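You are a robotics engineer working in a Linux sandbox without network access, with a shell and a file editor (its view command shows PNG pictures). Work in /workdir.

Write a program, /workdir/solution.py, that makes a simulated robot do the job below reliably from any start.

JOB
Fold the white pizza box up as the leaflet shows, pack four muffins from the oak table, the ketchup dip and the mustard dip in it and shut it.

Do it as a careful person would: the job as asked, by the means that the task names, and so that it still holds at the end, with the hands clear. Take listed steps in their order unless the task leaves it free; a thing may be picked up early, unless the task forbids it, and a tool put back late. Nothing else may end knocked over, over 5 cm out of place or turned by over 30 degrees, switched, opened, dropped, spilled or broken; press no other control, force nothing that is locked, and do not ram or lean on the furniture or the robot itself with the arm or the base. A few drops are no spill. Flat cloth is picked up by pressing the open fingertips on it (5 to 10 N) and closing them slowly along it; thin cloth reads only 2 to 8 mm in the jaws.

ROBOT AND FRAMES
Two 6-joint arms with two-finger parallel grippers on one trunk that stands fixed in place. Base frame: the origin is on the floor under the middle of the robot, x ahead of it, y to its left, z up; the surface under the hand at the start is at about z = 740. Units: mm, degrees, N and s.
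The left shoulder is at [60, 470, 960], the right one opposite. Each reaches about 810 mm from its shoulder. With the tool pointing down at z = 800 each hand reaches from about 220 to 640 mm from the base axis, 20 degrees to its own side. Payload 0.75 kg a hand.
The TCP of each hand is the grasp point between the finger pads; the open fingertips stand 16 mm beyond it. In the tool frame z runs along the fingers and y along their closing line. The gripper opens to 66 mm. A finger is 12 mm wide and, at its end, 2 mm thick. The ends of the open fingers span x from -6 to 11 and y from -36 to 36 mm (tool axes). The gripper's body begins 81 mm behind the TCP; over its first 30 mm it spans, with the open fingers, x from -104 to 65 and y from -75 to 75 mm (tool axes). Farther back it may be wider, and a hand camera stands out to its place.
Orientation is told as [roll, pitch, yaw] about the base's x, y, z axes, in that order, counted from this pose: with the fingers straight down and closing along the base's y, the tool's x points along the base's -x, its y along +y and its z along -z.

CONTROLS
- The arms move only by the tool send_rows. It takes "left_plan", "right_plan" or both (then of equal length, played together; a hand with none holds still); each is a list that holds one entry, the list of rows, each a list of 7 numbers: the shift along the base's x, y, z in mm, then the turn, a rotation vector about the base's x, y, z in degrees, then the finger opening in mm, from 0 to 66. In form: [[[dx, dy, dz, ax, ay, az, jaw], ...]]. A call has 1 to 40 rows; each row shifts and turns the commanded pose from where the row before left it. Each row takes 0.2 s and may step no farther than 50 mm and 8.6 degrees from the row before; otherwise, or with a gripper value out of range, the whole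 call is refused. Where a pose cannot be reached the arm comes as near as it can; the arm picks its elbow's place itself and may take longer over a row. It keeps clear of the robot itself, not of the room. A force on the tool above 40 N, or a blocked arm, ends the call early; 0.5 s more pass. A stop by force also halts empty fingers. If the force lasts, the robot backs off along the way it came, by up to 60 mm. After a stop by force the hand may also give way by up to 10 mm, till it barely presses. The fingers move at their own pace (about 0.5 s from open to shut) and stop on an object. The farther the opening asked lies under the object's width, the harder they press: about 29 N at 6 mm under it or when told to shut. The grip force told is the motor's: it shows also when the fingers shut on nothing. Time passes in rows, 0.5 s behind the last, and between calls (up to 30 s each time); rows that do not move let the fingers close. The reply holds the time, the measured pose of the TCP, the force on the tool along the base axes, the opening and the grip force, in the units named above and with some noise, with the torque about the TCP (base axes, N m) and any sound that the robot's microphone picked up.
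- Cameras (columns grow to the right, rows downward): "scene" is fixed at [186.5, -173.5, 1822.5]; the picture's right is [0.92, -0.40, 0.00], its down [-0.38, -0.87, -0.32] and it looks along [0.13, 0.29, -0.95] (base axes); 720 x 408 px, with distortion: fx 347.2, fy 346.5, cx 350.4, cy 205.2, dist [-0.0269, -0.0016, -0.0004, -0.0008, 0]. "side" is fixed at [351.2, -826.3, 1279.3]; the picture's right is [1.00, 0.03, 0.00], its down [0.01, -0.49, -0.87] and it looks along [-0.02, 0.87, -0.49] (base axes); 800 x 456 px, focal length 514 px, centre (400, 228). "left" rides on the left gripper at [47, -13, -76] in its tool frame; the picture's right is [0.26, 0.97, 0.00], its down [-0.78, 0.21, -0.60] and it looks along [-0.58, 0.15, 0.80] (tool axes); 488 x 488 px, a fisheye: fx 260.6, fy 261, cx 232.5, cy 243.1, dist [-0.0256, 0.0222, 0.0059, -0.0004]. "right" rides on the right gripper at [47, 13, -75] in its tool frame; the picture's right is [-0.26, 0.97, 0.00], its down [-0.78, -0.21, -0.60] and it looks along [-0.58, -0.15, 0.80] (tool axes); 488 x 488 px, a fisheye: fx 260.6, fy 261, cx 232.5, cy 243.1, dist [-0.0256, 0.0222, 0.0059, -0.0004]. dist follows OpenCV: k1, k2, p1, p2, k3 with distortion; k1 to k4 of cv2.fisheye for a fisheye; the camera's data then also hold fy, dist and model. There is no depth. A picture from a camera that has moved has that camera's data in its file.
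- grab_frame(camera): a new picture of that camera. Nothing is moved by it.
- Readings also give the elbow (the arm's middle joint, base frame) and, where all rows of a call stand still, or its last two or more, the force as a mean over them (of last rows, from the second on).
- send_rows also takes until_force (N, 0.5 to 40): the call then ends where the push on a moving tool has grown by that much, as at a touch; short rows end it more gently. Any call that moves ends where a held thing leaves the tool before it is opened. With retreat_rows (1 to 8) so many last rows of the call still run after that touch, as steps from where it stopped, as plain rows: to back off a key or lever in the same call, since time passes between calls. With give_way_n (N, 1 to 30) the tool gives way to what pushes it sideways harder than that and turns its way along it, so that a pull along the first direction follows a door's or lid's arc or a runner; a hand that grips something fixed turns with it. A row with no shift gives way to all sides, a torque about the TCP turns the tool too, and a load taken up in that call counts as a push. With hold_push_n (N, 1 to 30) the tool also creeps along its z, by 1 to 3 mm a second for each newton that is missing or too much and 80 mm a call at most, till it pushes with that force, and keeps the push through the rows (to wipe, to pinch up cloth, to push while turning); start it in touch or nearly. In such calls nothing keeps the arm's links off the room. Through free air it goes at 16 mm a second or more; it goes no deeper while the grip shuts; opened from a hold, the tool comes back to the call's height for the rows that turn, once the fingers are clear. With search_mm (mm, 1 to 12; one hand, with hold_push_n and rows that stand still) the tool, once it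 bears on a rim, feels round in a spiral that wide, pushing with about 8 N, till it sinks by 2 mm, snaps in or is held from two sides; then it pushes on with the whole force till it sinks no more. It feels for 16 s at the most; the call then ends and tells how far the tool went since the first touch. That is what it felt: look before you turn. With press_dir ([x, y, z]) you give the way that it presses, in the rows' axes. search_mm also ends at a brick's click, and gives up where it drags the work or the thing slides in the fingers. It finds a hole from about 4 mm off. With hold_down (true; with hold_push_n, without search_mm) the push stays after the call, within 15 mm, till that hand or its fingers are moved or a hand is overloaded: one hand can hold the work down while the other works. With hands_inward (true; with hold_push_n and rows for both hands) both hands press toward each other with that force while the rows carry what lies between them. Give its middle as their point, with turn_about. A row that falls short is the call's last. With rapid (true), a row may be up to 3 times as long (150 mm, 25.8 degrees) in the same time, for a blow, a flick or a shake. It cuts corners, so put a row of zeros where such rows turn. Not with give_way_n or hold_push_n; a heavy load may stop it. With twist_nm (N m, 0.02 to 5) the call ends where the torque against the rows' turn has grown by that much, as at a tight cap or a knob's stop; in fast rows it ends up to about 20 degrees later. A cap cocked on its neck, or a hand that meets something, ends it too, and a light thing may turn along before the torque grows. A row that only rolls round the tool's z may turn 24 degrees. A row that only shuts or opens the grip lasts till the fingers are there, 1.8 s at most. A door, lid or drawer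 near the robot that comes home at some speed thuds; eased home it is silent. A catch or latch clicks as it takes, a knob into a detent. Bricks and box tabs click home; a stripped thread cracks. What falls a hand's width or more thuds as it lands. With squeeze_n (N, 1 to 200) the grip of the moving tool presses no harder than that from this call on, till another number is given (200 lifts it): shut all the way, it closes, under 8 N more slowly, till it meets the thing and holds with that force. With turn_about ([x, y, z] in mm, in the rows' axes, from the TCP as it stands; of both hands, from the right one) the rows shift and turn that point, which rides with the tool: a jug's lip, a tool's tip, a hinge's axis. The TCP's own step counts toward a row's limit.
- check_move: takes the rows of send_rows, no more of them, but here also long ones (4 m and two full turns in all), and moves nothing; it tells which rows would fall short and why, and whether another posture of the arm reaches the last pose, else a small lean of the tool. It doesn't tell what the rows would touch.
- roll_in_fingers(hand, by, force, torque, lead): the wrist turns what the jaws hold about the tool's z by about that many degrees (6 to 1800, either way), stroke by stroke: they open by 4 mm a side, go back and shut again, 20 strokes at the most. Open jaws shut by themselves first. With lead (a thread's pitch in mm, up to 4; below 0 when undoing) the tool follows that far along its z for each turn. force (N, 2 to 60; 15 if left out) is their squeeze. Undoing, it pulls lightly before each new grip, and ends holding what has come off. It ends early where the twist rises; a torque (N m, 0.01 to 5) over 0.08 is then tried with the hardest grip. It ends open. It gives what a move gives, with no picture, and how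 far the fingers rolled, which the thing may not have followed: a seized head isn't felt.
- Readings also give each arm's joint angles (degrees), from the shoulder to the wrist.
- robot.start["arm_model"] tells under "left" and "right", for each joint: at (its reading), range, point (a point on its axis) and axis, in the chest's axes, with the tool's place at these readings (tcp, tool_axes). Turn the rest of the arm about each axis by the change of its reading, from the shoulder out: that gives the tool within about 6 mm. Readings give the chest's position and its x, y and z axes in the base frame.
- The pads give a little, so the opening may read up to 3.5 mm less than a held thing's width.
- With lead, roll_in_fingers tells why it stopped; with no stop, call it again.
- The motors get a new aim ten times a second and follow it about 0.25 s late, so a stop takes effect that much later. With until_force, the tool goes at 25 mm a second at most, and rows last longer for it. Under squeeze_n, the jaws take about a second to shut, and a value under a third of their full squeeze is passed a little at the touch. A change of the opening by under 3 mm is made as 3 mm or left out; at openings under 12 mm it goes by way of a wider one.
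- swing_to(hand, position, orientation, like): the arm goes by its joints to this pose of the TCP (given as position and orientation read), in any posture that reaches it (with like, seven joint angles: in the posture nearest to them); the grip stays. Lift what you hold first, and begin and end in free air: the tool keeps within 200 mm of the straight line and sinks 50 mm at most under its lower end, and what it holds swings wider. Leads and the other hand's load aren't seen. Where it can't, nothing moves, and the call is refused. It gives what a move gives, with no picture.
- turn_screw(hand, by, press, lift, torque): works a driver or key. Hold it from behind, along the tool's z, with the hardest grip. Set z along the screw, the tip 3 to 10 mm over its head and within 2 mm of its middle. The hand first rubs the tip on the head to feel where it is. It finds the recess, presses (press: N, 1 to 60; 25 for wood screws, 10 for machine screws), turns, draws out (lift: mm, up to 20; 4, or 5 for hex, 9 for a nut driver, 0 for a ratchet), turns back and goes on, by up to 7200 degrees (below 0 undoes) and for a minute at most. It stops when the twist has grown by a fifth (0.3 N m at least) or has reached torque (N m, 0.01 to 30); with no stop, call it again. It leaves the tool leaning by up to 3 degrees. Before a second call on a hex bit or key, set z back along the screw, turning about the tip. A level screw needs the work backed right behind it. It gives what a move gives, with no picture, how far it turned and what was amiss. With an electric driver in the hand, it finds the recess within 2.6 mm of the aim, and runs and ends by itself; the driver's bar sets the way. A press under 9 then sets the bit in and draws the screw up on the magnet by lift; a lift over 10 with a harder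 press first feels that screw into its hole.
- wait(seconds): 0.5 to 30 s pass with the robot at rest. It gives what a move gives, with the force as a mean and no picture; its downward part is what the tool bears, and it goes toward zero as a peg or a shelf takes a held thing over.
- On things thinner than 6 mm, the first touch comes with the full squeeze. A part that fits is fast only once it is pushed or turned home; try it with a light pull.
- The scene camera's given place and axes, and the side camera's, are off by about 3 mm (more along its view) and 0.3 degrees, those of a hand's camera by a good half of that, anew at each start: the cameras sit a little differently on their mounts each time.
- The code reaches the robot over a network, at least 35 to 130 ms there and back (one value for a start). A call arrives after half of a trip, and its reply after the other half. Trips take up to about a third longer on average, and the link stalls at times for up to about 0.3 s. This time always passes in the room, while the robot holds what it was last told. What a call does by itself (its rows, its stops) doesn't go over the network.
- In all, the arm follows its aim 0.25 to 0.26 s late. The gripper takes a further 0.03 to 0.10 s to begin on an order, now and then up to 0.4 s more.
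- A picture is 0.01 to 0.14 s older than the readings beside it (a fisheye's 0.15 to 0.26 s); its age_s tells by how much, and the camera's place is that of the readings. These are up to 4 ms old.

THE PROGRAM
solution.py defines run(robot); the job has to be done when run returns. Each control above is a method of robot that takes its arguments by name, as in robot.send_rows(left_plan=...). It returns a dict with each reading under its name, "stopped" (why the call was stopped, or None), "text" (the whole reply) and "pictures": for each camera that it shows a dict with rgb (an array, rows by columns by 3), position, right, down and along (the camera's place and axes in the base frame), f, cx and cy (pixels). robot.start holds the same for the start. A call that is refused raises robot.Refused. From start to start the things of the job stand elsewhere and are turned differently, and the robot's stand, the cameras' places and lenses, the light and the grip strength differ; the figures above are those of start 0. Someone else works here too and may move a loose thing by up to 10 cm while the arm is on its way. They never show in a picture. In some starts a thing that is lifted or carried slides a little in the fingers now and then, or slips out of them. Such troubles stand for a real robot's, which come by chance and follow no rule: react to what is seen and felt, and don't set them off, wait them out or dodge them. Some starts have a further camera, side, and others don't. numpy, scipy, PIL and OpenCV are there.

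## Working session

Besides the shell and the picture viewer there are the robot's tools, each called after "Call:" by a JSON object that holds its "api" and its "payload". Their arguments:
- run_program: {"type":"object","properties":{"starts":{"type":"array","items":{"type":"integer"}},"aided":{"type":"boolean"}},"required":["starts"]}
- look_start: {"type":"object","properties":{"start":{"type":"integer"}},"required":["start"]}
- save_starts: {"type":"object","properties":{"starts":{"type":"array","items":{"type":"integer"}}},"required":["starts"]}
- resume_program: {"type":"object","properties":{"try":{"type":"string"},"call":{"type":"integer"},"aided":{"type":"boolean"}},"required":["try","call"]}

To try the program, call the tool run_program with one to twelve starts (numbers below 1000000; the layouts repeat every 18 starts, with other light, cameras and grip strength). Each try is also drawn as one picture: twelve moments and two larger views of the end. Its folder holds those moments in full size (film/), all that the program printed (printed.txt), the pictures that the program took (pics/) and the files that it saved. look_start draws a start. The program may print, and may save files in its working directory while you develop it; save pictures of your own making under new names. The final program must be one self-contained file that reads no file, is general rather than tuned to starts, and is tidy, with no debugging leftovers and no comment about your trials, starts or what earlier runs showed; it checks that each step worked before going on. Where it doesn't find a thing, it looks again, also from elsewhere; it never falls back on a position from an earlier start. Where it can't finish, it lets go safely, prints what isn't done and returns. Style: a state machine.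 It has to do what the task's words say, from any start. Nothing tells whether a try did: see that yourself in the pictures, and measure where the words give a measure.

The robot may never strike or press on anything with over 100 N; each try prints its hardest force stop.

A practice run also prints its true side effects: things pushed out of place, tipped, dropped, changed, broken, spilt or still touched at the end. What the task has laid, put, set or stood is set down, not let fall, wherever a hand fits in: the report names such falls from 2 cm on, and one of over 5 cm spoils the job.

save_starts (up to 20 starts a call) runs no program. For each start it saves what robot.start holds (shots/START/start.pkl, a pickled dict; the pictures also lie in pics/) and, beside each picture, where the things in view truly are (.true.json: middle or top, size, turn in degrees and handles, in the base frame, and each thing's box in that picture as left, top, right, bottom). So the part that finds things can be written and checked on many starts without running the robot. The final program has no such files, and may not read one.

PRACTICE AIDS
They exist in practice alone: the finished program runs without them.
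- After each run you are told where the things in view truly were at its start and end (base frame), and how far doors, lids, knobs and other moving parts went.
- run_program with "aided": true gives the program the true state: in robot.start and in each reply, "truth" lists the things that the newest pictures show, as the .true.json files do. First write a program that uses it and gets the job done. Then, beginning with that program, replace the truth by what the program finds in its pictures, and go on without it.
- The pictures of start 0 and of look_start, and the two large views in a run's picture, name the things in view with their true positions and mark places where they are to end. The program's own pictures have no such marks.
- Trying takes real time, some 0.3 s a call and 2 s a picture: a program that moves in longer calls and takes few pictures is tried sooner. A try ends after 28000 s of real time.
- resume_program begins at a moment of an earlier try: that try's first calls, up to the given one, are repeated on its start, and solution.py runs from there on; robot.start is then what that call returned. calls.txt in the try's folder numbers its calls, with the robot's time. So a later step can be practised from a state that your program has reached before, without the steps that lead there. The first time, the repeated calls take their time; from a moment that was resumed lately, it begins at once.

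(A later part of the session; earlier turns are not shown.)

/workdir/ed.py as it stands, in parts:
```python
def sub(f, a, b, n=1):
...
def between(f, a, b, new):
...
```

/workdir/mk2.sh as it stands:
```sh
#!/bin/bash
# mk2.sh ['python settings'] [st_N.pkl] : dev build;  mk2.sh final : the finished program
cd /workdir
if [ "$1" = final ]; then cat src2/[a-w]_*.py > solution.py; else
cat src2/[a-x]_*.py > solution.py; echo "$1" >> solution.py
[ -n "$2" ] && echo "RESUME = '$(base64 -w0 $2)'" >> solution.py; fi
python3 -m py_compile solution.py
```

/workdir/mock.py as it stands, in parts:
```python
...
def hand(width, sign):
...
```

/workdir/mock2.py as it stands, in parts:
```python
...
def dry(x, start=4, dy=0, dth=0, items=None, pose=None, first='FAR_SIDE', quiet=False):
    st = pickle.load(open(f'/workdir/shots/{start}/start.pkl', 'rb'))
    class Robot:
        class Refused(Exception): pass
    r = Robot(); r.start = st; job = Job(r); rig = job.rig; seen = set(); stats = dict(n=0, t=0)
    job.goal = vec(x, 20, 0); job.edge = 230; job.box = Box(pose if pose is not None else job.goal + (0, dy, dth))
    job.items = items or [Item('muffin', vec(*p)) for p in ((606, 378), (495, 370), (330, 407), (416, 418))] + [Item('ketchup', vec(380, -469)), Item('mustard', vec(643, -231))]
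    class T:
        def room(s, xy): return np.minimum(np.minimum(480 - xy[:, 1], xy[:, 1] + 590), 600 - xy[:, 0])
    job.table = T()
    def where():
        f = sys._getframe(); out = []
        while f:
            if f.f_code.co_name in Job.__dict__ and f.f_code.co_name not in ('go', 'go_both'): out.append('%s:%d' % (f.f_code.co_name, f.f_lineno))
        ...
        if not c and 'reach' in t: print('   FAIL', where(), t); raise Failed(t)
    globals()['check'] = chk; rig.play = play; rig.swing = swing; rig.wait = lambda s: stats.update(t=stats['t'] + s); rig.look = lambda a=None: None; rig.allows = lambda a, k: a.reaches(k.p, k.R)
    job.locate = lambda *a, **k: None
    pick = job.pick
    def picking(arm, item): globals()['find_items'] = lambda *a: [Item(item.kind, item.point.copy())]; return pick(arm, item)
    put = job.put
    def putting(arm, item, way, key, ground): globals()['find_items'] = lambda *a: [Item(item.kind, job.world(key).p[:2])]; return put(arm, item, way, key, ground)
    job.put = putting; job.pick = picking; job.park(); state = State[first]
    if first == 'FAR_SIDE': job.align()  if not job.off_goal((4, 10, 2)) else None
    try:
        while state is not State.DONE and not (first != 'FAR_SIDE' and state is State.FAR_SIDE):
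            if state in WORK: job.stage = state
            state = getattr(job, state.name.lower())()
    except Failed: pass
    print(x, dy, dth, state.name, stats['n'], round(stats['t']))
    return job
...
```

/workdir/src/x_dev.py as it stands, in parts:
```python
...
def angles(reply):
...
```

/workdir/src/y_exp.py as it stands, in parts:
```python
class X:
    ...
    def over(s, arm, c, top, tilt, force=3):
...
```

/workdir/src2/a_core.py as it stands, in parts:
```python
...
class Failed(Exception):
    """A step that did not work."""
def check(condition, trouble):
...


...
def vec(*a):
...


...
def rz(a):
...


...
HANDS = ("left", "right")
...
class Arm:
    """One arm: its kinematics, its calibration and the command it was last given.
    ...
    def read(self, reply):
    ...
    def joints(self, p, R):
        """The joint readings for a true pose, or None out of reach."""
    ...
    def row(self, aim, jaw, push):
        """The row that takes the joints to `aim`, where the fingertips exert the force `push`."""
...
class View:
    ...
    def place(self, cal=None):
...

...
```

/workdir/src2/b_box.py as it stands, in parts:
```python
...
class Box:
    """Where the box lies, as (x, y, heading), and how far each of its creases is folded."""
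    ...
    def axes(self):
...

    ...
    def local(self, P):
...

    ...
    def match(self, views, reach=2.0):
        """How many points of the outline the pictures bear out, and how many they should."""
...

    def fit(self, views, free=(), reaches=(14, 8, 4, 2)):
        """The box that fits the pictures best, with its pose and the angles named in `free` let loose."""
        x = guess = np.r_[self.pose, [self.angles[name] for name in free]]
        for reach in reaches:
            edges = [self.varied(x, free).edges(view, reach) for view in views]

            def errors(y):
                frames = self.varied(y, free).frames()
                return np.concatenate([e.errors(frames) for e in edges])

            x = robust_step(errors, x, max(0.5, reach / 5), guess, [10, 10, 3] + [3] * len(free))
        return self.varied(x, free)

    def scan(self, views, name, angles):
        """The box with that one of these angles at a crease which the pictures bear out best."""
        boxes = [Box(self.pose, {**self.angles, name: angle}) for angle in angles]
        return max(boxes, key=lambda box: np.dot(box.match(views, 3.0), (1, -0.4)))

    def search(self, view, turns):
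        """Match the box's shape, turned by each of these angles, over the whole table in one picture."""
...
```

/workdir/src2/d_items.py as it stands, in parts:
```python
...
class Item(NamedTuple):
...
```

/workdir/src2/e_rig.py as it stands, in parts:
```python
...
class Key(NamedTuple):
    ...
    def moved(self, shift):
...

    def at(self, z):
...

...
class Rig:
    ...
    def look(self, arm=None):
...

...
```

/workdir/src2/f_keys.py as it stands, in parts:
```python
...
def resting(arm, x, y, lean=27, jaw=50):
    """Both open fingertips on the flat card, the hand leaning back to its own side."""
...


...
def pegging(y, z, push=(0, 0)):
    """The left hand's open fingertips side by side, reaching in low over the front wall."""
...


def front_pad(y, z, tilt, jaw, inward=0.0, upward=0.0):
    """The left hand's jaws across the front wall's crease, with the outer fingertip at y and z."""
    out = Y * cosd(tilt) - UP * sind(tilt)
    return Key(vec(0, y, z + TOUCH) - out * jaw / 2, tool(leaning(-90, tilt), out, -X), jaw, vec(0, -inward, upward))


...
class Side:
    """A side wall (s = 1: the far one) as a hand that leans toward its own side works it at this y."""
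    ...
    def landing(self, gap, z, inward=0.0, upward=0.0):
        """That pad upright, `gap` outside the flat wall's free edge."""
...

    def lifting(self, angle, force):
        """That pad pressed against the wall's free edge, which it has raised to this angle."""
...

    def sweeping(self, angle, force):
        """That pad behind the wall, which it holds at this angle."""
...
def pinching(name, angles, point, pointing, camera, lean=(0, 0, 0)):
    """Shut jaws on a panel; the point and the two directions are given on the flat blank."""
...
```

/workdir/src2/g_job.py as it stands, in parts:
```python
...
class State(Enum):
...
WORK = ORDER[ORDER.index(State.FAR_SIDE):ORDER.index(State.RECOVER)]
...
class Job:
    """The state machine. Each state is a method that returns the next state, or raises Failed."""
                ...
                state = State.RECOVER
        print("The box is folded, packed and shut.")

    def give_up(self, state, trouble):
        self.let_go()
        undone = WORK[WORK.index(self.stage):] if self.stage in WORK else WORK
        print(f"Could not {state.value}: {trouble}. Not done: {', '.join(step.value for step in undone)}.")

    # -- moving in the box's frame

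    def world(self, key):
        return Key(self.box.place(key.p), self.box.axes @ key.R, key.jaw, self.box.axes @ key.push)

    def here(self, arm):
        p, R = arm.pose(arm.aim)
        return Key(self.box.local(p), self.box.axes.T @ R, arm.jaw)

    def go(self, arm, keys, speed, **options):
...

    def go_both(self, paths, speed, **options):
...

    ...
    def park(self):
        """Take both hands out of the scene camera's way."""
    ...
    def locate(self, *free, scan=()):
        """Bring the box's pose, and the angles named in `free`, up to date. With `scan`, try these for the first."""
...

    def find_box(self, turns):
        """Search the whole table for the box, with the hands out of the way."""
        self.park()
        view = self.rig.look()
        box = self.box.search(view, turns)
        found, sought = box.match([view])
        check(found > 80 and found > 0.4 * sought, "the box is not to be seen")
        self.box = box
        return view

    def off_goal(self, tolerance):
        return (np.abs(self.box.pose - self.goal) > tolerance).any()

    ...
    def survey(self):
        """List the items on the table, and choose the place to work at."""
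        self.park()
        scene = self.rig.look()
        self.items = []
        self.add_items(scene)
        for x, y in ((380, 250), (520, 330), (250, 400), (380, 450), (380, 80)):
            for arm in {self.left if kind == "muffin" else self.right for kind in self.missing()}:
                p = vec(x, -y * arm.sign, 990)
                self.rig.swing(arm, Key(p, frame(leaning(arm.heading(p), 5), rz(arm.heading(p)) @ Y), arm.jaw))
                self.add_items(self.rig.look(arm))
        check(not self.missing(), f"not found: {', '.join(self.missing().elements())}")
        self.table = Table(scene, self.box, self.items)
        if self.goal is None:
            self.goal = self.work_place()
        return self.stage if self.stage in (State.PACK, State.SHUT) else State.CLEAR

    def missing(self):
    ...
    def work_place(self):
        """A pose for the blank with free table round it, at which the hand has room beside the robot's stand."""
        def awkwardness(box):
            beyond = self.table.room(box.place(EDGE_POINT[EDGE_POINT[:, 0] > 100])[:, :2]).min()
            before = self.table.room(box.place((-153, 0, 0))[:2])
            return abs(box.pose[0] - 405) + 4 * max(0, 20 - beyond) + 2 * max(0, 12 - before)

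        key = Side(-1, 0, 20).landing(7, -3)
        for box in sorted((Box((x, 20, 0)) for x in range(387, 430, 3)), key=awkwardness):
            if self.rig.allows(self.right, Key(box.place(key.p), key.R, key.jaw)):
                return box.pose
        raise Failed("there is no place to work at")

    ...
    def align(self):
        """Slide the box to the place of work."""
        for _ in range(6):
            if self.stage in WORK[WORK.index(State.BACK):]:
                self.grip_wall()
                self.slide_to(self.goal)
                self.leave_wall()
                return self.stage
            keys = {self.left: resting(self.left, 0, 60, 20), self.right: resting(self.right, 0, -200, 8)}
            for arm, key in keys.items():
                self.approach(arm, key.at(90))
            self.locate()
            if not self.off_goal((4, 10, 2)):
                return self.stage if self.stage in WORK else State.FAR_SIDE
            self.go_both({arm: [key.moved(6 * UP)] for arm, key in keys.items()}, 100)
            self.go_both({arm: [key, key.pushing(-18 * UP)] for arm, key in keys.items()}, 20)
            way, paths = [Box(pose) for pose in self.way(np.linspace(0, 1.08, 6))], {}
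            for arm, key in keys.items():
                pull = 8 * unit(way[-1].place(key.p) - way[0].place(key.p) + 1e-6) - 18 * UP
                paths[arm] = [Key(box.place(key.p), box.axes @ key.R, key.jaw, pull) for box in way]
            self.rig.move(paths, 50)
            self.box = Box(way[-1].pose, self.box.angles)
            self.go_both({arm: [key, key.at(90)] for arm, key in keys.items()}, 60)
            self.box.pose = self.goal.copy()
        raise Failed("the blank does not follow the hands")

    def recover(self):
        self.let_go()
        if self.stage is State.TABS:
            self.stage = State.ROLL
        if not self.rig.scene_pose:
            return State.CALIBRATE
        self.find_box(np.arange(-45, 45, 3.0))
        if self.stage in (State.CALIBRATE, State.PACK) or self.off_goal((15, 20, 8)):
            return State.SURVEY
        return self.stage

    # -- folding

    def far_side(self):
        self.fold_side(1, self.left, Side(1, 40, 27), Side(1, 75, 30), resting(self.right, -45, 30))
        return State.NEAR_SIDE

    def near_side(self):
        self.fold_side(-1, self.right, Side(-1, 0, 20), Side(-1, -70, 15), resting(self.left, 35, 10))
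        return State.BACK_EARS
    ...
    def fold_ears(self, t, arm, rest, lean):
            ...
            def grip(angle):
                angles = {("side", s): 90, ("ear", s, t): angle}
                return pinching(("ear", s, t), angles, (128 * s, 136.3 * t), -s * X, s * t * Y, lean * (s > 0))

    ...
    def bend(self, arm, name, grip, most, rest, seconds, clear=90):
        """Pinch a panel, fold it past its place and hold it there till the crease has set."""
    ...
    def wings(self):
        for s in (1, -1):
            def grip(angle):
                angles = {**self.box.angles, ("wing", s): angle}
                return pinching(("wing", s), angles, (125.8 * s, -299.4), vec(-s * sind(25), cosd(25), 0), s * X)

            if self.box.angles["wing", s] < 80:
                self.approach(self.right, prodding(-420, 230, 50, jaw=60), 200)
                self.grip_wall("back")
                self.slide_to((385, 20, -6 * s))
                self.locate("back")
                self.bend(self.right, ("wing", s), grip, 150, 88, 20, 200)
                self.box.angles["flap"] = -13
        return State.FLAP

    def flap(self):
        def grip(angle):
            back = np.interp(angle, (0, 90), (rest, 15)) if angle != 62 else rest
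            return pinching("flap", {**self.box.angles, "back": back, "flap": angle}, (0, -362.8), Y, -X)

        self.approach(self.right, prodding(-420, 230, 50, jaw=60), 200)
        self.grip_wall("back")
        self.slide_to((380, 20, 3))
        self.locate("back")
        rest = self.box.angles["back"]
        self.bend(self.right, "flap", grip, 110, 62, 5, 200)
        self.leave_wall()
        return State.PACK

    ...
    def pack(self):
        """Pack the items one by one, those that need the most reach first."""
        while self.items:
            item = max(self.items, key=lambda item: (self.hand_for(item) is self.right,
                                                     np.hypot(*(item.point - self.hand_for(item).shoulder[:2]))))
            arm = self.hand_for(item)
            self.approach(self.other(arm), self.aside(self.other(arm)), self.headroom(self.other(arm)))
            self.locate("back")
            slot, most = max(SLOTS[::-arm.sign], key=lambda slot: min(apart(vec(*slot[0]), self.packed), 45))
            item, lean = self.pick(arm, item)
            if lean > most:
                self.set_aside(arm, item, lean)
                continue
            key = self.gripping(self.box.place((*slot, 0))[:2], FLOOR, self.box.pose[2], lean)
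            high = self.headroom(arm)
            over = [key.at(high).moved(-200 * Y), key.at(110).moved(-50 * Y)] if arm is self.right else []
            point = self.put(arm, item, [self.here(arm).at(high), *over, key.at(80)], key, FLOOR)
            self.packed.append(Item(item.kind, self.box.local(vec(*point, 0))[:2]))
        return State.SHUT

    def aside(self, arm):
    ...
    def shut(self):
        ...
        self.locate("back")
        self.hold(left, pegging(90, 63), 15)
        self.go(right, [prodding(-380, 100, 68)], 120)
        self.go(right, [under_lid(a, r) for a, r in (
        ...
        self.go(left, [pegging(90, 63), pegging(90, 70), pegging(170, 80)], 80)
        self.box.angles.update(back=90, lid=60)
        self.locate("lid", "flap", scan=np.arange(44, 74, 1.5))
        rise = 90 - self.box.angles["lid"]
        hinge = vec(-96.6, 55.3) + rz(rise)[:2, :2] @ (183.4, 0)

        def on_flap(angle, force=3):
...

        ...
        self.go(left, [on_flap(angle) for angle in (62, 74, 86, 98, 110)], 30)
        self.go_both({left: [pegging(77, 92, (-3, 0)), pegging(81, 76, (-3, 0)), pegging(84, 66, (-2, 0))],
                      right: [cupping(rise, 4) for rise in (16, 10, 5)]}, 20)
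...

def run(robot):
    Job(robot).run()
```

```bash
cd /workdir && awk '/== BACK_EARS/{f=1} /== FRONT_EARS/{f=0} f' runs/070_start12/log.txt | cut -c1-180; awk '/== PACK/{f=1} /== RECOVER/{f=0} f' runs/070_start12/log.txt | cut -c1-170 | head -30
```

```text
== BACK_EARS call 128 t 248 
 129 L1225 l [-0 130 100] off [0.9 0.6 -0.9] w50.0 f0 F[10 -7 -4] earNf=-11
 131 L1225 r [-0 -150 120] off [-1.4 -1 -1.5] w50.4 f0 F[-10 -7 -0] 
 133 L1225 
 fit 136 [404.8 19.5 2.5] d [0.8 1.5 0.5] 216/230 233/235 296/377
 137 L1225 l [-0 130 10] off [1.3 0.5 -0.9] w50.0 f0 F[1 -1 4] 
 138 L1225 l [-0 130 4] off [0.8 1.1 -0.8] w50.0 f0 F[6 -6 22] 
 139 L1250 r [-100 -136 100] off [0.1 -0.2 1.7] w59.2 f0 F[7 9 -2] 
 141 L1251 r [-100 -136 35] off [-0.4 0.5 0.3] w59.2 f0 F[2 3 3] 
 142 L1252 r [-100 -136 35] off [-0.5 0.4 -1.4] w2.0 f25 F[4 4 11] 
 143 L1254 r [-69 -56 35] off [0.1 -1.7 -0.9] w2.0 f25 F[-3 -6 3] earNb=149 sideN=91
 144 L1255 
 145 L1257 r [-49 -94 100] off [0.9 -1 0.2] w30.0 f0 F[-2 -2 -6] earNb=89 sideN=87
 146 L1250 r [105 -145 99] off [-0.5 0.3 -1 ] w60.8 f0 F[-17 -10 -1] 
 148 L1251 r [103 -135 35] off [-0.7 -0.1 3.6] w60.8 f0 F[3 2 3] 
 149 L1252 r [103 -135 35] off [-1.8 0.4 0.6] w2.0 f25 F[-2 -2 3] 
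!! FAILED 149 the right hand cannot reach [477 -34 778] 
== RECOVER call 149 t 313 
 150 L1174 l [-0 130 4] off [1.8 -0.3 2.3] w64.0 f0 F[-2 2 -4] box [402 19 2 0]
 151 L1174 l [-0 171 84] off [-0.1 0.2 -0.5] w64.0 f0 F[6 -5 -5] 
 152 L1174 l [-0 171 150] off [-0.7 1.2 -0.8] w64.0 f0 F[-1 0 -6] sideF=90
 153 L1174 r [103 -135 35] off [-2.4 0.5 0.1] w22.0 f0 F[1 1 2] sideF=88
 154 L1174 r [106 -149 124] off [-0.5 -0.5 2.1] w22.0 f0 F[-1 0 -6] 
 155 L1174 r [106 -149 150] off [1.1 0.5 3.7] w22.0 f0 F[-3 -1 -5] 
 fit 158 [402.3 20.3 2.7] d [0.3 1.3 0.7] 408/431
== BACK_EARS call 158 t 327 
 159 L1225 l [-0 130 100] off [-0.5 -0.9 -1.2] w49.6 f0 F[-8 6 2] 
 161 L1225 r [0 -150 120] off [-0.1 0.6 -1.8] w51.2 f0 F[-9 -8 0] 
 163 L1225 
 fit 166 [402.4 20.6 2.6] d [0.4 1.6 0.6] 215/231 221/223 303/381
 167 L1225 l [-0 130 10] off [-0.1 1.1 -0 ] w49.6 f0 F[-0 0 4] 
 168 L1225 l [-0 130 4] off [0.2 1.4 -0.5] w49.6 f0 F[6 -5 24] 
 169 L1250 r [105 -145 99] off [-0 -2 -0.7] w60.0 f0 F[-16 -10 -1] 
 171 L1251 r [103 -135 35] off [0.3 1.1 0.8] w60.0 f0 F[3 2 2] 
 172 L1252 r [103 -135 35] off [-1.2 1.7 -3.8] w2.0 f25 F[-10 -7 1] 
 173 L1254 r [69 -56 35] off [-0.8 -3.2 -1.6] w2.4 f25 F[-10 -10 0] sideF=86 earFb=147 box [399 19 2 0]
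 174 L1254 r [69 -56 35] off [-0.6 -3.1 -1.7] w2.0 f25 F[-10 -9 0] 
 175 L1255 earFb=149
 176 L1257 r [42 -94 100] off [-1.1 1.3 0.7] w30.0 f0 F[-1 -2 -6] sideF=88 earFb=89
 177 L1225 l [-0 130 100] off [0.9 1.9 -1.7] w49.6 f0 F[-2 -0 -7] 
== PACK call 312 t 774 
 313 L1483 l [0 240 130] off [3 -0.9 1.1] w50.4 f0 F[8 -6 -2] 
 315 L1484 
 fit 318 [379.1 22.5 3.3] d [0.1 1.5 0.3] back 28.5/90.4 114/171 73/161 261/367
 320 L1435 r [3 -463 51] off [1 0.2 0.7] w66.0 f0 F[3 -0 3] 
 322 L1436 
 324 L1447 r [2 -463 6] off [1.7 0.2 0 ] w66.0 f0 F[3 0 3] 
 325 L1448 r [2 -463 6] off [1.3 -0.1 -0.7] w46.8 f6 F[2 1 6] 
 326 L1455 r [55 -34 45] off [0.6 -0.2 0.2] w46.8 f7 F[3 4 2] back=21
 327 L1456 r [55 -34 9] off [-0.5 -1.2 -0.6] w46.8 f7 F[-2 -2 5] 
 328 L1457 r [55 -34 9] off [-0.7 -1.4 -4.9] w56.8 f0 F[3 1 2] 
 329 L1458 r [55 -34 80] off [0.9 -0.3 0.3] w65.6 f0 F[7 6 -4] 
 330 L1459 
 332 L1483 l [0 240 130] off [1 -0.1 0 ] w50.4 f0 F[8 -6 -1] 
 334 L1484 
 fit 337 [379.3 22.8 3.6] d [0.3 1.8 0.6] back 20.8/20.9 106/165 34/34 285/371
!! FAILED 338 the right hand cannot reach [436 -8 907] 
== PACK call 348 t 819 
 349 L1483 l [-0 240 130] off [-0.8 0.4 -1 ] w49.6 f0 F[-8 6 1] 
 351 L1484 
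 fit 354 [379.4 22.7 3.6] d [0.4 1.7 0.6] back 20.6/20.9 130/179 38/42 352/379
 356 L1435 r [-86 -436 51] off [2 0.3 2.1] w65.6 f0 F[2 0 4] 
 358 L1436 
 360 L1447 r [-86 -437 6] off [1.6 -0.5 -0.3] w65.6 f0 F[4 1 4] 
 361 L1448 r [-86 -437 6] off [-0 -0.9 -1.8] w46.4 f6 F[3 -0 6] 
 362 L1455 r [1 -34 45] off [-2.2 -0.4 -2.4] w46.4 f6 F[-2 -4 2] 
 363 L1456 r [1 -34 9] off [-1.7 0.8 1.7] w46.4 f6 F[2 3 3] 
 364 L1457 r [1 -34 9] off [-2.5 0.2 -1 ] w57.6 f0 F[4 4 3] 
 365 L1458 r [1 -34 80] off [-3 0.9 1.1] w66.0 f0 F[-2 -1 -6] 
 366 L1459 
```

```bash
cd /workdir && cat lib2.py | head -30; cat > tmp/ear.py <<'E'
exec(open('/workdir/lib2.py').read())
import glob
def load(f):
    d, rig, arms, n, first = pickle.load(open(f,'rb')); A=[]
    for a in arms:
        x=Arm.__new__(Arm); x.__dict__.update(a); A.append(x)
    return d,A
for f in ['runs/070_start12/st_128.pkl','runs/070_start9/st_121.pkl','runs/070_start16/st_92.pkl']:
    d,(L,R)=load(f); print(f, R.cal[:12].round(1))
    for pose in [(405,20,0),(405,20,2.5),(409,30,2),(409,30,-2)]:
      box=Box(pose)
      for arm,t,lean in ((R,-1,vec(.1,.2,0)),(L,1,vec(.1,0,0))):
        s=1; out=[]
        for a in (-12,60,120,149):
            k=pinching(("ear", s, t), {("side", s): 90, ("ear", s, t): a}, (128 * s, 136.3 * t), -s * X, s * t * Y, lean)
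            q=arm.joints(box.place(k.p), box.axes@k.R); out.append(None if q is None else q.round().astype(int).tolist())
        print(pose, arm.name, out)
E
python3 tmp/ear.py
```

```text
import pickle, sys, glob, os, json, time
exec(''.join(open(f).read() for f in sorted(glob.glob('/workdir/src2/[a-w]_*.py'))))
np.set_printoptions(precision=1, suppress=True, linewidth=200)
def pic(f):
    d = json.load(open(f[:-4] + '.json')); d['rgb'] = cv2.imread(f)[..., ::-1]; return d
def draw(view, box, reach=3):
    im = np.ascontiguousarray(view.rgb[..., ::-1].astype(np.uint8)); im = cv2.resize(im, None, fx=2, fy=2)
    for P in box.corners():
        Q = np.concatenate([a + (b - a) * np.linspace(0, 1, 12)[:, None] for a, b in zip(P, np.roll(P, -1, 0))])
        cv2.polylines(im, [((view.project(Q) * 2 + 0.5) * 8).astype(np.int32)], True, (255, 80, 0), 1, cv2.LINE_AA, 3)
    for u in box.edges(view, reach).uv: cv2.circle(im, tuple((u * 2 + 0.5).round().astype(int).tolist()), 1, (0, 255, 0), -1)
    return im
runs/070_start12/st_128.pkl [ 0.  -0.1 -0.2  0.5 -1.2  3.2  0.1  0.   0.  -2.6 -1.4 -1.9]
(405, 20, 0) right [[35, 53, 57, 9, 68, -73], [44, 44, 74, -4, 53, 13], [45, 60, 43, 0, 79, 72], [43, 65, 32, 6, 83, 98]]
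(405, 20, 0) left [[36, 50, 62, -2, 68, -64], [41, 42, 78, -2, 54, 13], [45, 50, 63, -6, 65, 79], [44, 56, 50, -3, 74, 106]]
(405, 20, 2.5) right [[35, 55, 52, 9, 71, -75], [44, 45, 72, -3, 54, 9], [45, 62, 39, 0, 81, 70], None]
(405, 20, 2.5) left [[36, 49, 65, -2, 66, -61], [41, 41, 80, -2, 54, 16], [45, 49, 65, -6, 65, 81], [44, 55, 52, -3, 73, 108]]
(409, 30, 2) right [[36, 57, 48, 9, 73, -74], [44, 47, 69, -3, 55, 10], [46, 66, 31, 0, 85, 71], None]
(409, 30, 2) left [[35, 49, 65, -2, 66, -63], [40, 41, 80, -2, 53, 14], [44, 48, 66, -6, 64, 80], [43, 54, 54, -4, 72, 107]]
(409, 30, -2) right [[36, 54, 56, 9, 68, -71], [45, 45, 72, -4, 54, 16], [46, 63, 37, 0, 82, 75], None]
(409, 30, -2) left [[35, 51, 61, -2, 68, -67], [39, 42, 78, -1, 54, 9], [44, 49, 64, -6, 65, 76], [44, 56, 51, -4, 73, 103]]
runs/070_start9/st_121.pkl [-0.2  0.3  0.6 -0.3  1.  -0.9 -0.2 -0.4 -0.1  0.4  0.8  2.1]
(405, 20, 0) right [[36, 52, 58, 11, 65, -70], [44, 44, 75, -3, 50, 17], [46, 59, 44, 1, 75, 76], [44, 64, 35, 7, 78, 102]]
(405, 20, 0) left [[37, 51, 60, -3, 70, -67], [41, 43, 76, -3, 56, 10], [45, 51, 61, -7, 67, 76], [45, 58, 47, -5, 76, 103]]
(405, 20, 2.5) right [[36, 55, 54, 11, 67, -72], [44, 45, 73, -2, 50, 13], [46, 60, 42, 1, 77, 74], [44, 66, 30, 7, 81, 100]]
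(405, 20, 2.5) left [[37, 50, 63, -3, 68, -64], [41, 42, 78, -4, 55, 13], [46, 50, 63, -8, 67, 78], [45, 57, 50, -5, 75, 105]]
(409, 30, 2) right [[36, 57, 50, 10, 69, -70], [45, 46, 70, -2, 52, 14], [46, 64, 34, 1, 80, 75], None]
(409, 30, 2) left [[36, 49, 64, -3, 68, -66], [40, 42, 79, -3, 55, 11], [44, 49, 64, -8, 66, 77], [44, 56, 51, -5, 74, 104]]
(409, 30, -2) right [[36, 53, 57, 10, 65, -67], [45, 45, 73, -3, 51, 20], [46, 61, 40, 1, 78, 79], [44, 67, 29, 7, 81, 105]]
(409, 30, -2) left [[36, 52, 59, -3, 70, -70], [40, 43, 76, -3, 56, 6], [44, 50, 62, -7, 67, 73], [44, 57, 48, -5, 76, 100]]
runs/070_start16/st_92.pkl [-0.3 -0.2  0.5  2.4 -2.   0.8 -0.  -0.1 -0.1 -3.6 -3.2 -0. ]
(405, 20, 0) right [[36, 54, 55, 8, 69, -71], [44, 45, 73, -6, 54, 15], [46, 61, 40, -2, 80, 75], [44, 67, 29, 4, 84, 101]]
(405, 20, 0) left [[37, 51, 62, -4, 66, -65], [42, 43, 77, -4, 53, 12], [46, 50, 62, -8, 64, 78], [46, 57, 49, -6, 73, 105]]
(405, 20, 2.5) right [[36, 56, 51, 8, 72, -73], [44, 46, 71, -5, 55, 12], [46, 63, 37, -2, 82, 72], None]
(405, 20, 2.5) left [[37, 49, 65, -4, 65, -62], [42, 42, 79, -4, 52, 15], [46, 49, 64, -8, 64, 80], [46, 56, 51, -6, 72, 107]]
(409, 30, 2) right [[36, 58, 46, 7, 74, -71], [45, 48, 68, -5, 56, 13], [46, 67, 28, -2, 87, 73], None]
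(409, 30, 2) left [[36, 49, 65, -4, 65, -64], [41, 41, 80, -4, 52, 13], [45, 49, 65, -8, 63, 79], [45, 55, 53, -6, 71, 106]]
(409, 30, -2) right [[37, 54, 54, 7, 69, -68], [45, 46, 71, -6, 55, 18], [46, 64, 35, -2, 83, 77], None]
(409, 30, -2) left [[36, 51, 60, -4, 67, -68], [40, 43, 77, -3, 53, 8], [45, 50, 63, -8, 64, 75], [45, 56, 50, -6, 72, 102]]
```

```bash
cd /workdir && python3 - <<'E'
import pickle
st=pickle.load(open('shots/4/start.pkl','rb'))
m=st['arm_model']['right']
print(m.keys() if isinstance(m,dict) else len(m))
for j in (m['joints'] if isinstance(m,dict) and 'joints' in m else m): print(j if not isinstance(j,dict) else (j.get('at'), j.get('range')))
E
cat > tmp/reach.py <<'E'
exec(open('/workdir/mock2.py').read().split("if __name__")[0])
import collections
def margins(x,y,th):
    rec=collections.defaultdict(lambda:[0,999]); row=Arm.row
    def spy(a,aim,jaw,push):
        f=sys._getframe()
        while f and f.f_code.co_name.upper() not in State.__members__: f=f.f_back
        k=(f.f_code.co_name if f else '?', a.name[0]); rec[k][0]=max(rec[k][0],aim[1]); rec[k][1]=min(rec[k][1],aim[2]); return row(a,aim,jaw,push)
    Arm.row=spy
    Job.off_goal=lambda s,t:False
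    dry(x,dy=y-20,dth=th,quiet=True); Arm.row=row
    print('   ',' '.join('%s/%s %d,%d'%(*k,*v) for k,v in rec.items() if v[0]>52 or v[1]<50))
for y in (20,10,0):
    for x,th in ((405,0),(410,2),(410,-2)): margins(x,y,th)
E
python3 tmp/reach.py
```

```text
dict_keys(['at', 'range', 'point', 'axis', 'slides', 'tcp', 'tool_axes'])
at
range
point
axis
slides
tcp
tool_axes
405 0 0 DONE 187 625
    far_side/l 63,42 back_ears/r 64,34 front_ears/l 56,48 pack/l 53,58 pack/r 54,37
   FAIL back_ears:1225 fold_ears:1244 bend:1254 the right hand cannot reach [481. -34. 778.]
410 0 2 BACK_EARS 40 146
    far_side/l 63,44 back_ears/r 55,50
410 0 -2 DONE 187 625
    far_side/l 67,33 back_ears/r 63,35 front_ears/l 58,44 pack/l 53,58 pack/r 54,37
405 -10 0 DONE 187 625
    far_side/l 65,38 back_ears/r 61,40 front_ears/l 59,44 pack/l 53,58 pack/r 54,37
410 -10 2 DONE 187 625
    far_side/l 64,40 back_ears/r 64,33 front_ears/l 59,43 pack/l 53,58 pack/r 54,37
   FAIL far_side:1187 fold_side:1207 the left hand cannot reach [534.  46. 753.]
410 -10 -2 FAR_SIDE 6 14
    far_side/l 63,27
405 -20 0 DONE 187 625
    far_side/l 67,33 back_ears/r 58,45 front_ears/l 61,39 pack/l 53,58 pack/r 54,37
410 -20 2 DONE 187 625
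    far_side/l 66,35 back_ears/r 61,39 front_ears/l 61,38 pack/l 53,58 pack/r 54,37
   FAIL far_side:1187 fold_side:1197 approach:995 the left hand cannot reach [534.  36. 839.]
410 -20 -2 FAR_SIDE 2 7
    
```

```bash
cd /workdir && python3 - <<'E'
import pickle
for s in (4,11,9):
  st=pickle.load(open(f'shots/{s}/start.pkl','rb'))
  print(st['arm_model']['right']['range'], st['arm_model']['left']['range'][1])
E
grep -h -m3 "joints allow" runs/070_start9/calls.txt runs/069*/calls.txt | head -3; grep -c . runs/070_start9/calls.txt; awk '/== ALIGN/{f=1} /== FAR_SIDE/{f=0} f' runs/070_start{9,12,16}/log.txt | grep -E "fit|==" | cut -c1-120
```

```text
[[-175.0, 175.0], [-104.0, 70.0], [0.0, 0.0], [2.0, 178.0], [-175.0, 175.0], [-105.0, 126.0], [-175.0, 175.0]] [-104.0, 70.0]
[[-175.0, 175.0], [-104.0, 70.0], [0.0, 0.0], [2.0, 178.0], [-175.0, 175.0], [-105.0, 126.0], [-175.0, 175.0]] [-104.0, 70.0]
[[-175.0, 175.0], [-104.0, 70.0], [0.0, 0.0], [2.0, 178.0], [-175.0, 175.0], [-105.0, 126.0], [-175.0, 175.0]] [-104.0, 70.0]
523
== ALIGN call 65 t 104 
 fit 73 [427.8 90.2 -4.3] d [-1.2 -1.8 -0.3] 190/191 198/201 338/358
 fit 85 [410.4 19.8 -1 ] d [-1.6 -2.2 -0 ] 192/193 197/201 330/340
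 fit 97 [403.6 19.7 -0.3] d [-1.4 -2.3 -0.3] 191/192 196/199 319/338
== ALIGN call 48 t 91 
 fit 56 [385.5 122.2 16.3] d [0.5 1.2 0.3] 194/194 194/195 350/392
 fit 68 [405.4 21.7 2.4] d [0.4 1.7 0.4] 194/194 185/186 349/358
 fit 80 [404.7 20.7 1.9] d [0.7 0.7 -0.1] 195/195 185/186 338/350
== ALIGN call 48 t 85 
 fit 56 [456.2 39.2 -7.8] d [-3.8 1.2 0.2] 186/189 196/199 317/326
 fit 68 [414.7 18.8 -3.3] d [-3.3 0.8 0.7] 182/184 198/202 318/330
 fit 80 [409.5 20.7 -1.2] d [-3.5 0.7 0.8] 186/189 200/203 310/326
 fit 92 [405.8 18.7 -0.7] d [-3.2 0.7 0.3] 185/189 198/202 309/326
```

```bash
cd /workdir && cat ed.py && cat > tmp/e1.py <<'E'
exec(open('/workdir/ed.py').read())
# work place
sub(G, "return abs(box.pose[0] - 405) + 4", "return abs(box.pose[0] - 400) + 4")
sub(G, "key = Side(-1, 0, 20).landing(7, -3)\n        for box in sorted((Box((x, 20, 0)) for x in range(387, 430, 3)), key=awkwardness):",
       "key = Side(-1, 0, 20).landing(9, -3)\n        for box in sorted((Box((x, 10, 0)) for x in range(388, 420, 3)), key=awkwardness):")
sub(G, "Side(1, 40, 27), Side(1, 75, 30), resting(self.right, -45, 30))", "Side(1, 55, 27), Side(1, 75, 30), resting(self.right, -45, 42))")
sub(G, "            keys = {self.left: resting(self.left, 0, 60, 20), self.right: resting(self.right, 0, -200, 8)}\n",
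"""            keys = {arm: resting(arm, np.clip(315 - self.box.place((0, y, 0))[0], 0, 55), y, lean)
                    for arm, y, lean in ((self.left, 35, 18), (self.right, -200, 8))}
""")
sub(G, "off_goal((4, 10, 2))", "off_goal((4, 6, 2))")
sub(G, "        return self.stage if self.stage in (State.PACK, State.SHUT) else State.CLEAR\n",
"""        return self.stage if self.reached(State.FRONT) and not self.off_goal((35, 25, 10)) else State.CLEAR
""")
sub(G, "            if self.stage in WORK[WORK.index(State.BACK):]:\n", "            if self.reached(State.BACK):\n")
sub(G, "    # -- moving in the box's frame\n", '''    def reached(self, step):
        return self.stage in WORK[WORK.index(step):]

    # -- moving in the box's frame
''')
between(G, "    def find_box(self, turns):", "    def off_goal", '''    def find_box(self, turns, shapes=({},)):
        """With the hands out of the way, search the table for the box: turned by these angles, in any of these shapes."""
        self.park()
        view = self.rig.look()
        boxes = [Box(self.box.pose, {**self.box.angles, **shape}).search(view, turns) for shape in shapes]
        box = max(boxes, key=lambda box: box.score([view]))
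        found, sought = box.match([view])
        check(found > 80 and found > 0.4 * sought, "the box is not to be seen")
        self.box = box
        return view

''')
sub(B, "        return max(boxes, key=lambda box: np.dot(box.match(views, 3.0), (1, -0.4)))", "        return max(boxes, key=lambda box: box.score(views))")
sub(B, "    def fit(self, views, free=()", '''    def score(self, views):
        found, sought = self.match(views, 3.0)
        return found - 0.4 * sought

    def fit(self, views, free=()''')
between(G, "        self.find_box(np.arange(-45, 45, 3.0))\n        if self.stage in", "    # -- folding", '''        shapes = [{}]
        if self.reached(State.BACK):
            shapes += [dict(back=back, lid=0) for back in range(0, 50, 7)]
        if self.reached(State.SHUT):
            shapes += [dict(back=back, lid=lid) for back in (30, 45, 60, 75, 88) for lid in range(17, 93, 15)]
        self.find_box(np.arange(-45, 45, 3.0), shapes)
        return State.SURVEY

''')
sub(G, 'angles = {("side", s): 90, ("ear", s, t): angle}', 'angles = {("side", s): 90 + 2 * (angle > 120), ("ear", s, t): angle}')
# flap
sub(G, "(rest, 15)) if angle != 62 else rest", "(rest, 15))")
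sub(G, 'self.bend(self.right, "flap", grip, 110, 62, 5, 200)\n', 'self.bend(self.right, "flap", grip, 125, 73, 8, 200)\n        self.box.angles["back"] = 20\n')
# pack
sub(G, '''            self.locate("back")
            slot, most''', '''            self.locate("back", scan=np.arange(8, 40, 2))
            slot, most''')
sub(G, "            self.packed.append(Item(item.kind, self.box.local(vec(*point, 0))[:2]))\n",
       "            self.packed.append(Item(item.kind, self.box.local(vec(*point, 0))[:2]))\n            self.go(arm, [key.at(80), *over[::-1]], 120)\n")
between(G, "        self.box.angles.update(back=90, lid=60)\n", "        self.go_both({left: [pegging(77, 92", '''        self.box.angles.update(back=90, lid=60)
        self.tuck_flap()
''')
sub(G, "\n\ndef run(robot):", '''
    def tuck_flap(self):
        """Bend the flap in under the half-shut lid, anew if the lid sinks meanwhile."""
        def lid_rise():
            self.locate("lid", scan=np.arange(44, 82, 1.5))
            return 90 - self.box.angles["lid"]

        rise = lid_rise()
        for _ in range(3):
            check(rise > 14, "the lid has come down before its flap")
            self.go(self.left, [on_flap(rise, 55).moved(30 * Y), on_flap(rise, 55)], 80)
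            self.go(self.left, [on_flap(rise, angle, 2) for angle in (73, 86, 98, 110)] + [on_flap(rise, 112)], 30)
            was, rise = rise, lid_rise()
            if rise > was - 5:
                return
        raise Failed("the flap does not bend in")


def run(robot):''')
sub(K, "def front_pad(", '''def on_flap(rise, angle, force=0):
    """Those fingertips on the flap, bent to this angle, of a lid that stands `rise` degrees open."""
    hinge, R = vec(-96.6, 55.3) + rz(rise)[:2, :2] @ (183.4, 0), rz(rise - angle)[:2, :2]
    return pegging(*(hinge + R @ (33, 3.5)), R @ (0, -force))


def front_pad(''')
E
python3 tmp/e1.py && sed -i 's/job.goal = vec(x, 20, 0)/job.goal = vec(x, 10, 0)/' mock2.py && sed -i 's/dy=y-20/dy=y-10/; s/for y in (20,10,0)/for y in (16,10,4)/; s/((405,0),(410,2),(410,-2))/((400,0),(408,2),(408,-2),(392,0))/' tmp/reach.py && python3 mock2.py 400 && python3 tmp/reach.py
```

```text
def sub(f, a, b, n=1):
    s = open(f).read(); assert s.count(a) >= 1, (f, a[:70]); open(f, 'w').write(s.replace(a, b) if n == 0 else s.replace(a, b, n))
def between(f, a, b, new):
    s = open(f).read(); i = s.index(a); j = s.index(b, i + 1); open(f, 'w').write(s[:i] + new + s[j:])
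A, B, C, D, R, K, G, XD = ['/workdir/src2/%s.py' % n for n in ('a_core', 'b_box', 'c_calib', 'd_items', 'e_rig', 'f_keys', 'g_job', 'x_dev')]
   far_side:1205 fold_side:1233 {'hands': 10}
   far_side:1205 fold_side:1235 {'hands': 10}
   near_side:1209 fold_side:1233 {'hands': 23}
   near_side:1209 fold_side:1235 {'hands': 22}
   wings:1400 bend:1268 approach:1008 {'j6': 166}
   wings:1400 bend:1272 {'spin': 212}
400.0 0 0 DONE 193 629
400 6 0 DONE 193 629
    far_side/l 60,49 back_ears/r 59,44 front_ears/l 54,52 pack/l 53,58 pack/r 58,42
408 6 2 DONE 193 630
    far_side/l 60,49 far_side/r 52,67 back_ears/r 62,37 front_ears/l 55,51 pack/l 53,58 pack/r 58,42
408 6 -2 DONE 193 628
    far_side/l 65,39 far_side/r 52,67 back_ears/r 59,43 front_ears/l 57,47 pack/l 53,58 pack/r 58,42
392 6 0 DONE 193 629
    far_side/l 59,52 back_ears/r 57,48 front_ears/l 53,55 pack/l 53,58 pack/r 58,42
400 0 0 DONE 193 629
    far_side/l 61,47 back_ears/r 57,47 front_ears/l 56,50 pack/l 53,58 pack/r 58,42
408 0 2 DONE 193 628
    far_side/l 61,47 back_ears/r 61,40 front_ears/l 56,48 pack/l 53,58 pack/r 58,42
408 0 -2 DONE 193 628
    far_side/l 66,37 back_ears/r 58,45 front_ears/l 58,45 pack/l 53,58 pack/r 58,42
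392 0 0 DONE 193 629
    far_side/l 60,50 back_ears/r 56,50 front_ears/l 54,53 pack/l 53,58 pack/r 58,42
400 -6 0 DONE 193 629
    far_side/l 62,45 back_ears/r 56,49 front_ears/l 57,47 pack/l 53,58 pack/r 58,42
408 -6 2 DONE 193 629
    far_side/l 62,45 back_ears/r 59,43 front_ears/l 58,46 pack/l 53,58 pack/r 58,42
408 -6 -2 DONE 193 628
    far_side/l 67,34 near_side/l 52,51 back_ears/r 57,48 front_ears/l 60,42 pack/l 53,58 pack/r 58,42
392 -6 0 DONE 193 629
    far_side/l 60,49 back_ears/r 54,52 front_ears/l 55,50 pack/l 53,58 pack/r 58,42
```

```bash
cd /workdir && cat > tmp/hd.py <<'E'
exec(open('/workdir/mock2.py').read().split("if __name__")[0])
st = pickle.load(open('/workdir/shots/4/start.pkl', 'rb')); L,R=[Arm(n,st) for n in HANDS]
def d(k1,k2):
    H1=hand(k1.jaw,-1);H2=hand(k2.jaw,1); P=H1@k1.R.T+k1.p; Q=H2@k2.R.T+k2.p
    dd,i=cKDTree(P).query(Q); j=dd.argmin(); return round(dd[j]), H1[i[j]].round(), H2[j].round(), Q[j].round()
for y,hx,hy in ((40,-45,30),(55,-45,42),(55,-55,42),(55,-55,35),(55,-45,30),(55,-60,42)):
    print(y,hx,hy,[d(k,resting(R,hx,hy)) for k in (Side(1,y,27).lifting(35,17),Side(1,y,27).landing(-10,25,3))], d(Side(1,75,30).sweeping(145,8),resting(R,hx,hy)))
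for hx,hy in ((35,10),(45,10),(50,12)):
    print(hx,hy,[d(resting(L,hx,hy),k) for k in (Side(-1,0,20).lifting(35,17),Side(-1,0,20).landing(-10,25,3),Side(-1,-70,15).sweeping(145,8))])
E
python3 tmp/hd.py
```

```text
40 -45 30 [(35, array([-26., -56., -58.]), array([-38., -76., -94.]), array([ 31.,  21., 104.])), (36, array([-26., -56., -58.]), array([-38., -76., -94.]), array([ 31.,  21., 104.]))] (18, array([ -38.,  -76., -101.]), array([-112.,  -23., -116.]), array([-22.,  78., 158.]))
55 -45 42 [(37, array([-26., -56., -58.]), array([-38., -76., -94.]), array([ 31.,  33., 104.])), (38, array([-26., -56., -58.]), array([-38., -76., -94.]), array([ 31.,  33., 104.]))] (10, array([ -38.,  -76., -101.]), array([-112.,  -23., -116.]), array([-22.,  90., 158.]))
55 -55 42 [(45, array([-26., -56., -58.]), array([-38., -76., -94.]), array([ 21.,  33., 104.])), (46, array([-26., -56., -58.]), array([-38., -76., -94.]), array([ 21.,  33., 104.]))] (18, array([ -38.,  -76., -101.]), array([-112.,  -23., -116.]), array([-32.,  90., 158.]))
55 -55 35 [(49, array([-26., -56., -58.]), array([-38., -76., -94.]), array([ 21.,  26., 104.])), (50, array([-26., -56., -58.]), array([-38., -76., -94.]), array([ 21.,  26., 104.]))] (20, array([ -38.,  -76., -101.]), array([-112.,  -23., -116.]), array([-32.,  83., 158.]))
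55 -45 30 [(46, array([-26., -56., -58.]), array([-38., -76., -94.]), array([ 31.,  21., 104.])), (47, array([-26., -56., -58.]), array([-38., -76., -94.]), array([ 31.,  21., 104.]))] (18, array([ -38.,  -76., -101.]), array([-112.,  -23., -116.]), array([-22.,  78., 158.]))
55 -60 42 [(49, array([-26., -56., -58.]), array([-38., -76., -94.]), array([ 16.,  33., 104.])), (50, array([-26., -56., -58.]), array([-38., -76., -94.]), array([ 16.,  33., 104.]))] (22, array([ -38.,  -76., -101.]), array([-112.,  -23., -116.]), array([-37.,  90., 158.]))
35 10 [(23, array([-38., -76., -94.]), array([-26., -56., -58.]), array([-58.,   5., 103.])), (23, array([-38., -76., -94.]), array([-27., -56., -61.]), array([-59.,   5., 102.])), (24, array([-112.,  -15., -116.]), array([ -38.,  -76., -101.]), array([ 16., -60., 150.]))]
45 10 [(31, array([-38., -76., -94.]), array([-26., -56., -58.]), array([-58.,   5., 103.])), (31, array([ -38.,  -76., -116.]), array([-38., -76., -94.]), array([-42.,   3., 137.])), (24, array([-112.,  -23., -116.]), array([ -38.,  -76., -101.]), array([ 16., -60., 150.]))]
50 12 [(36, array([-38., -76., -94.]), array([-26., -56., -58.]), array([-58.,   5., 103.])), (35, array([ -38.,  -76., -116.]), array([-38., -76., -94.]), array([-42.,   3., 137.])), (27, array([-112.,  -23., -116.]), array([ -38.,  -76., -101.]), array([ 16., -60., 150.]))]
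```

```bash
cd /workdir && sed -i 's/resting(self.right, -45, 42)/resting(self.right, -55, 35)/' src2/g_job.py && python3 mock2.py 400 && ./mk2.sh 'VERBOSE = [s.name for s in State]' && python3 smoke.py 2>&1 | tail -2 | cut -c1-100
```

```text
   far_side:1205 fold_side:1233 {'hands': 20}
   far_side:1205 fold_side:1235 {'hands': 20}
   near_side:1209 fold_side:1233 {'hands': 23}
   near_side:1209 fold_side:1235 {'hands': 22}
   wings:1400 bend:1268 approach:1008 {'j6': 166}
   wings:1400 bend:1272 {'spin': 212}
400.0 0 0 DONE 193 629
== SURVEY call 74 t 0 
Could not find the muffins and the dips: not found: ketchup. Not done: fold up the far side, fold up
```

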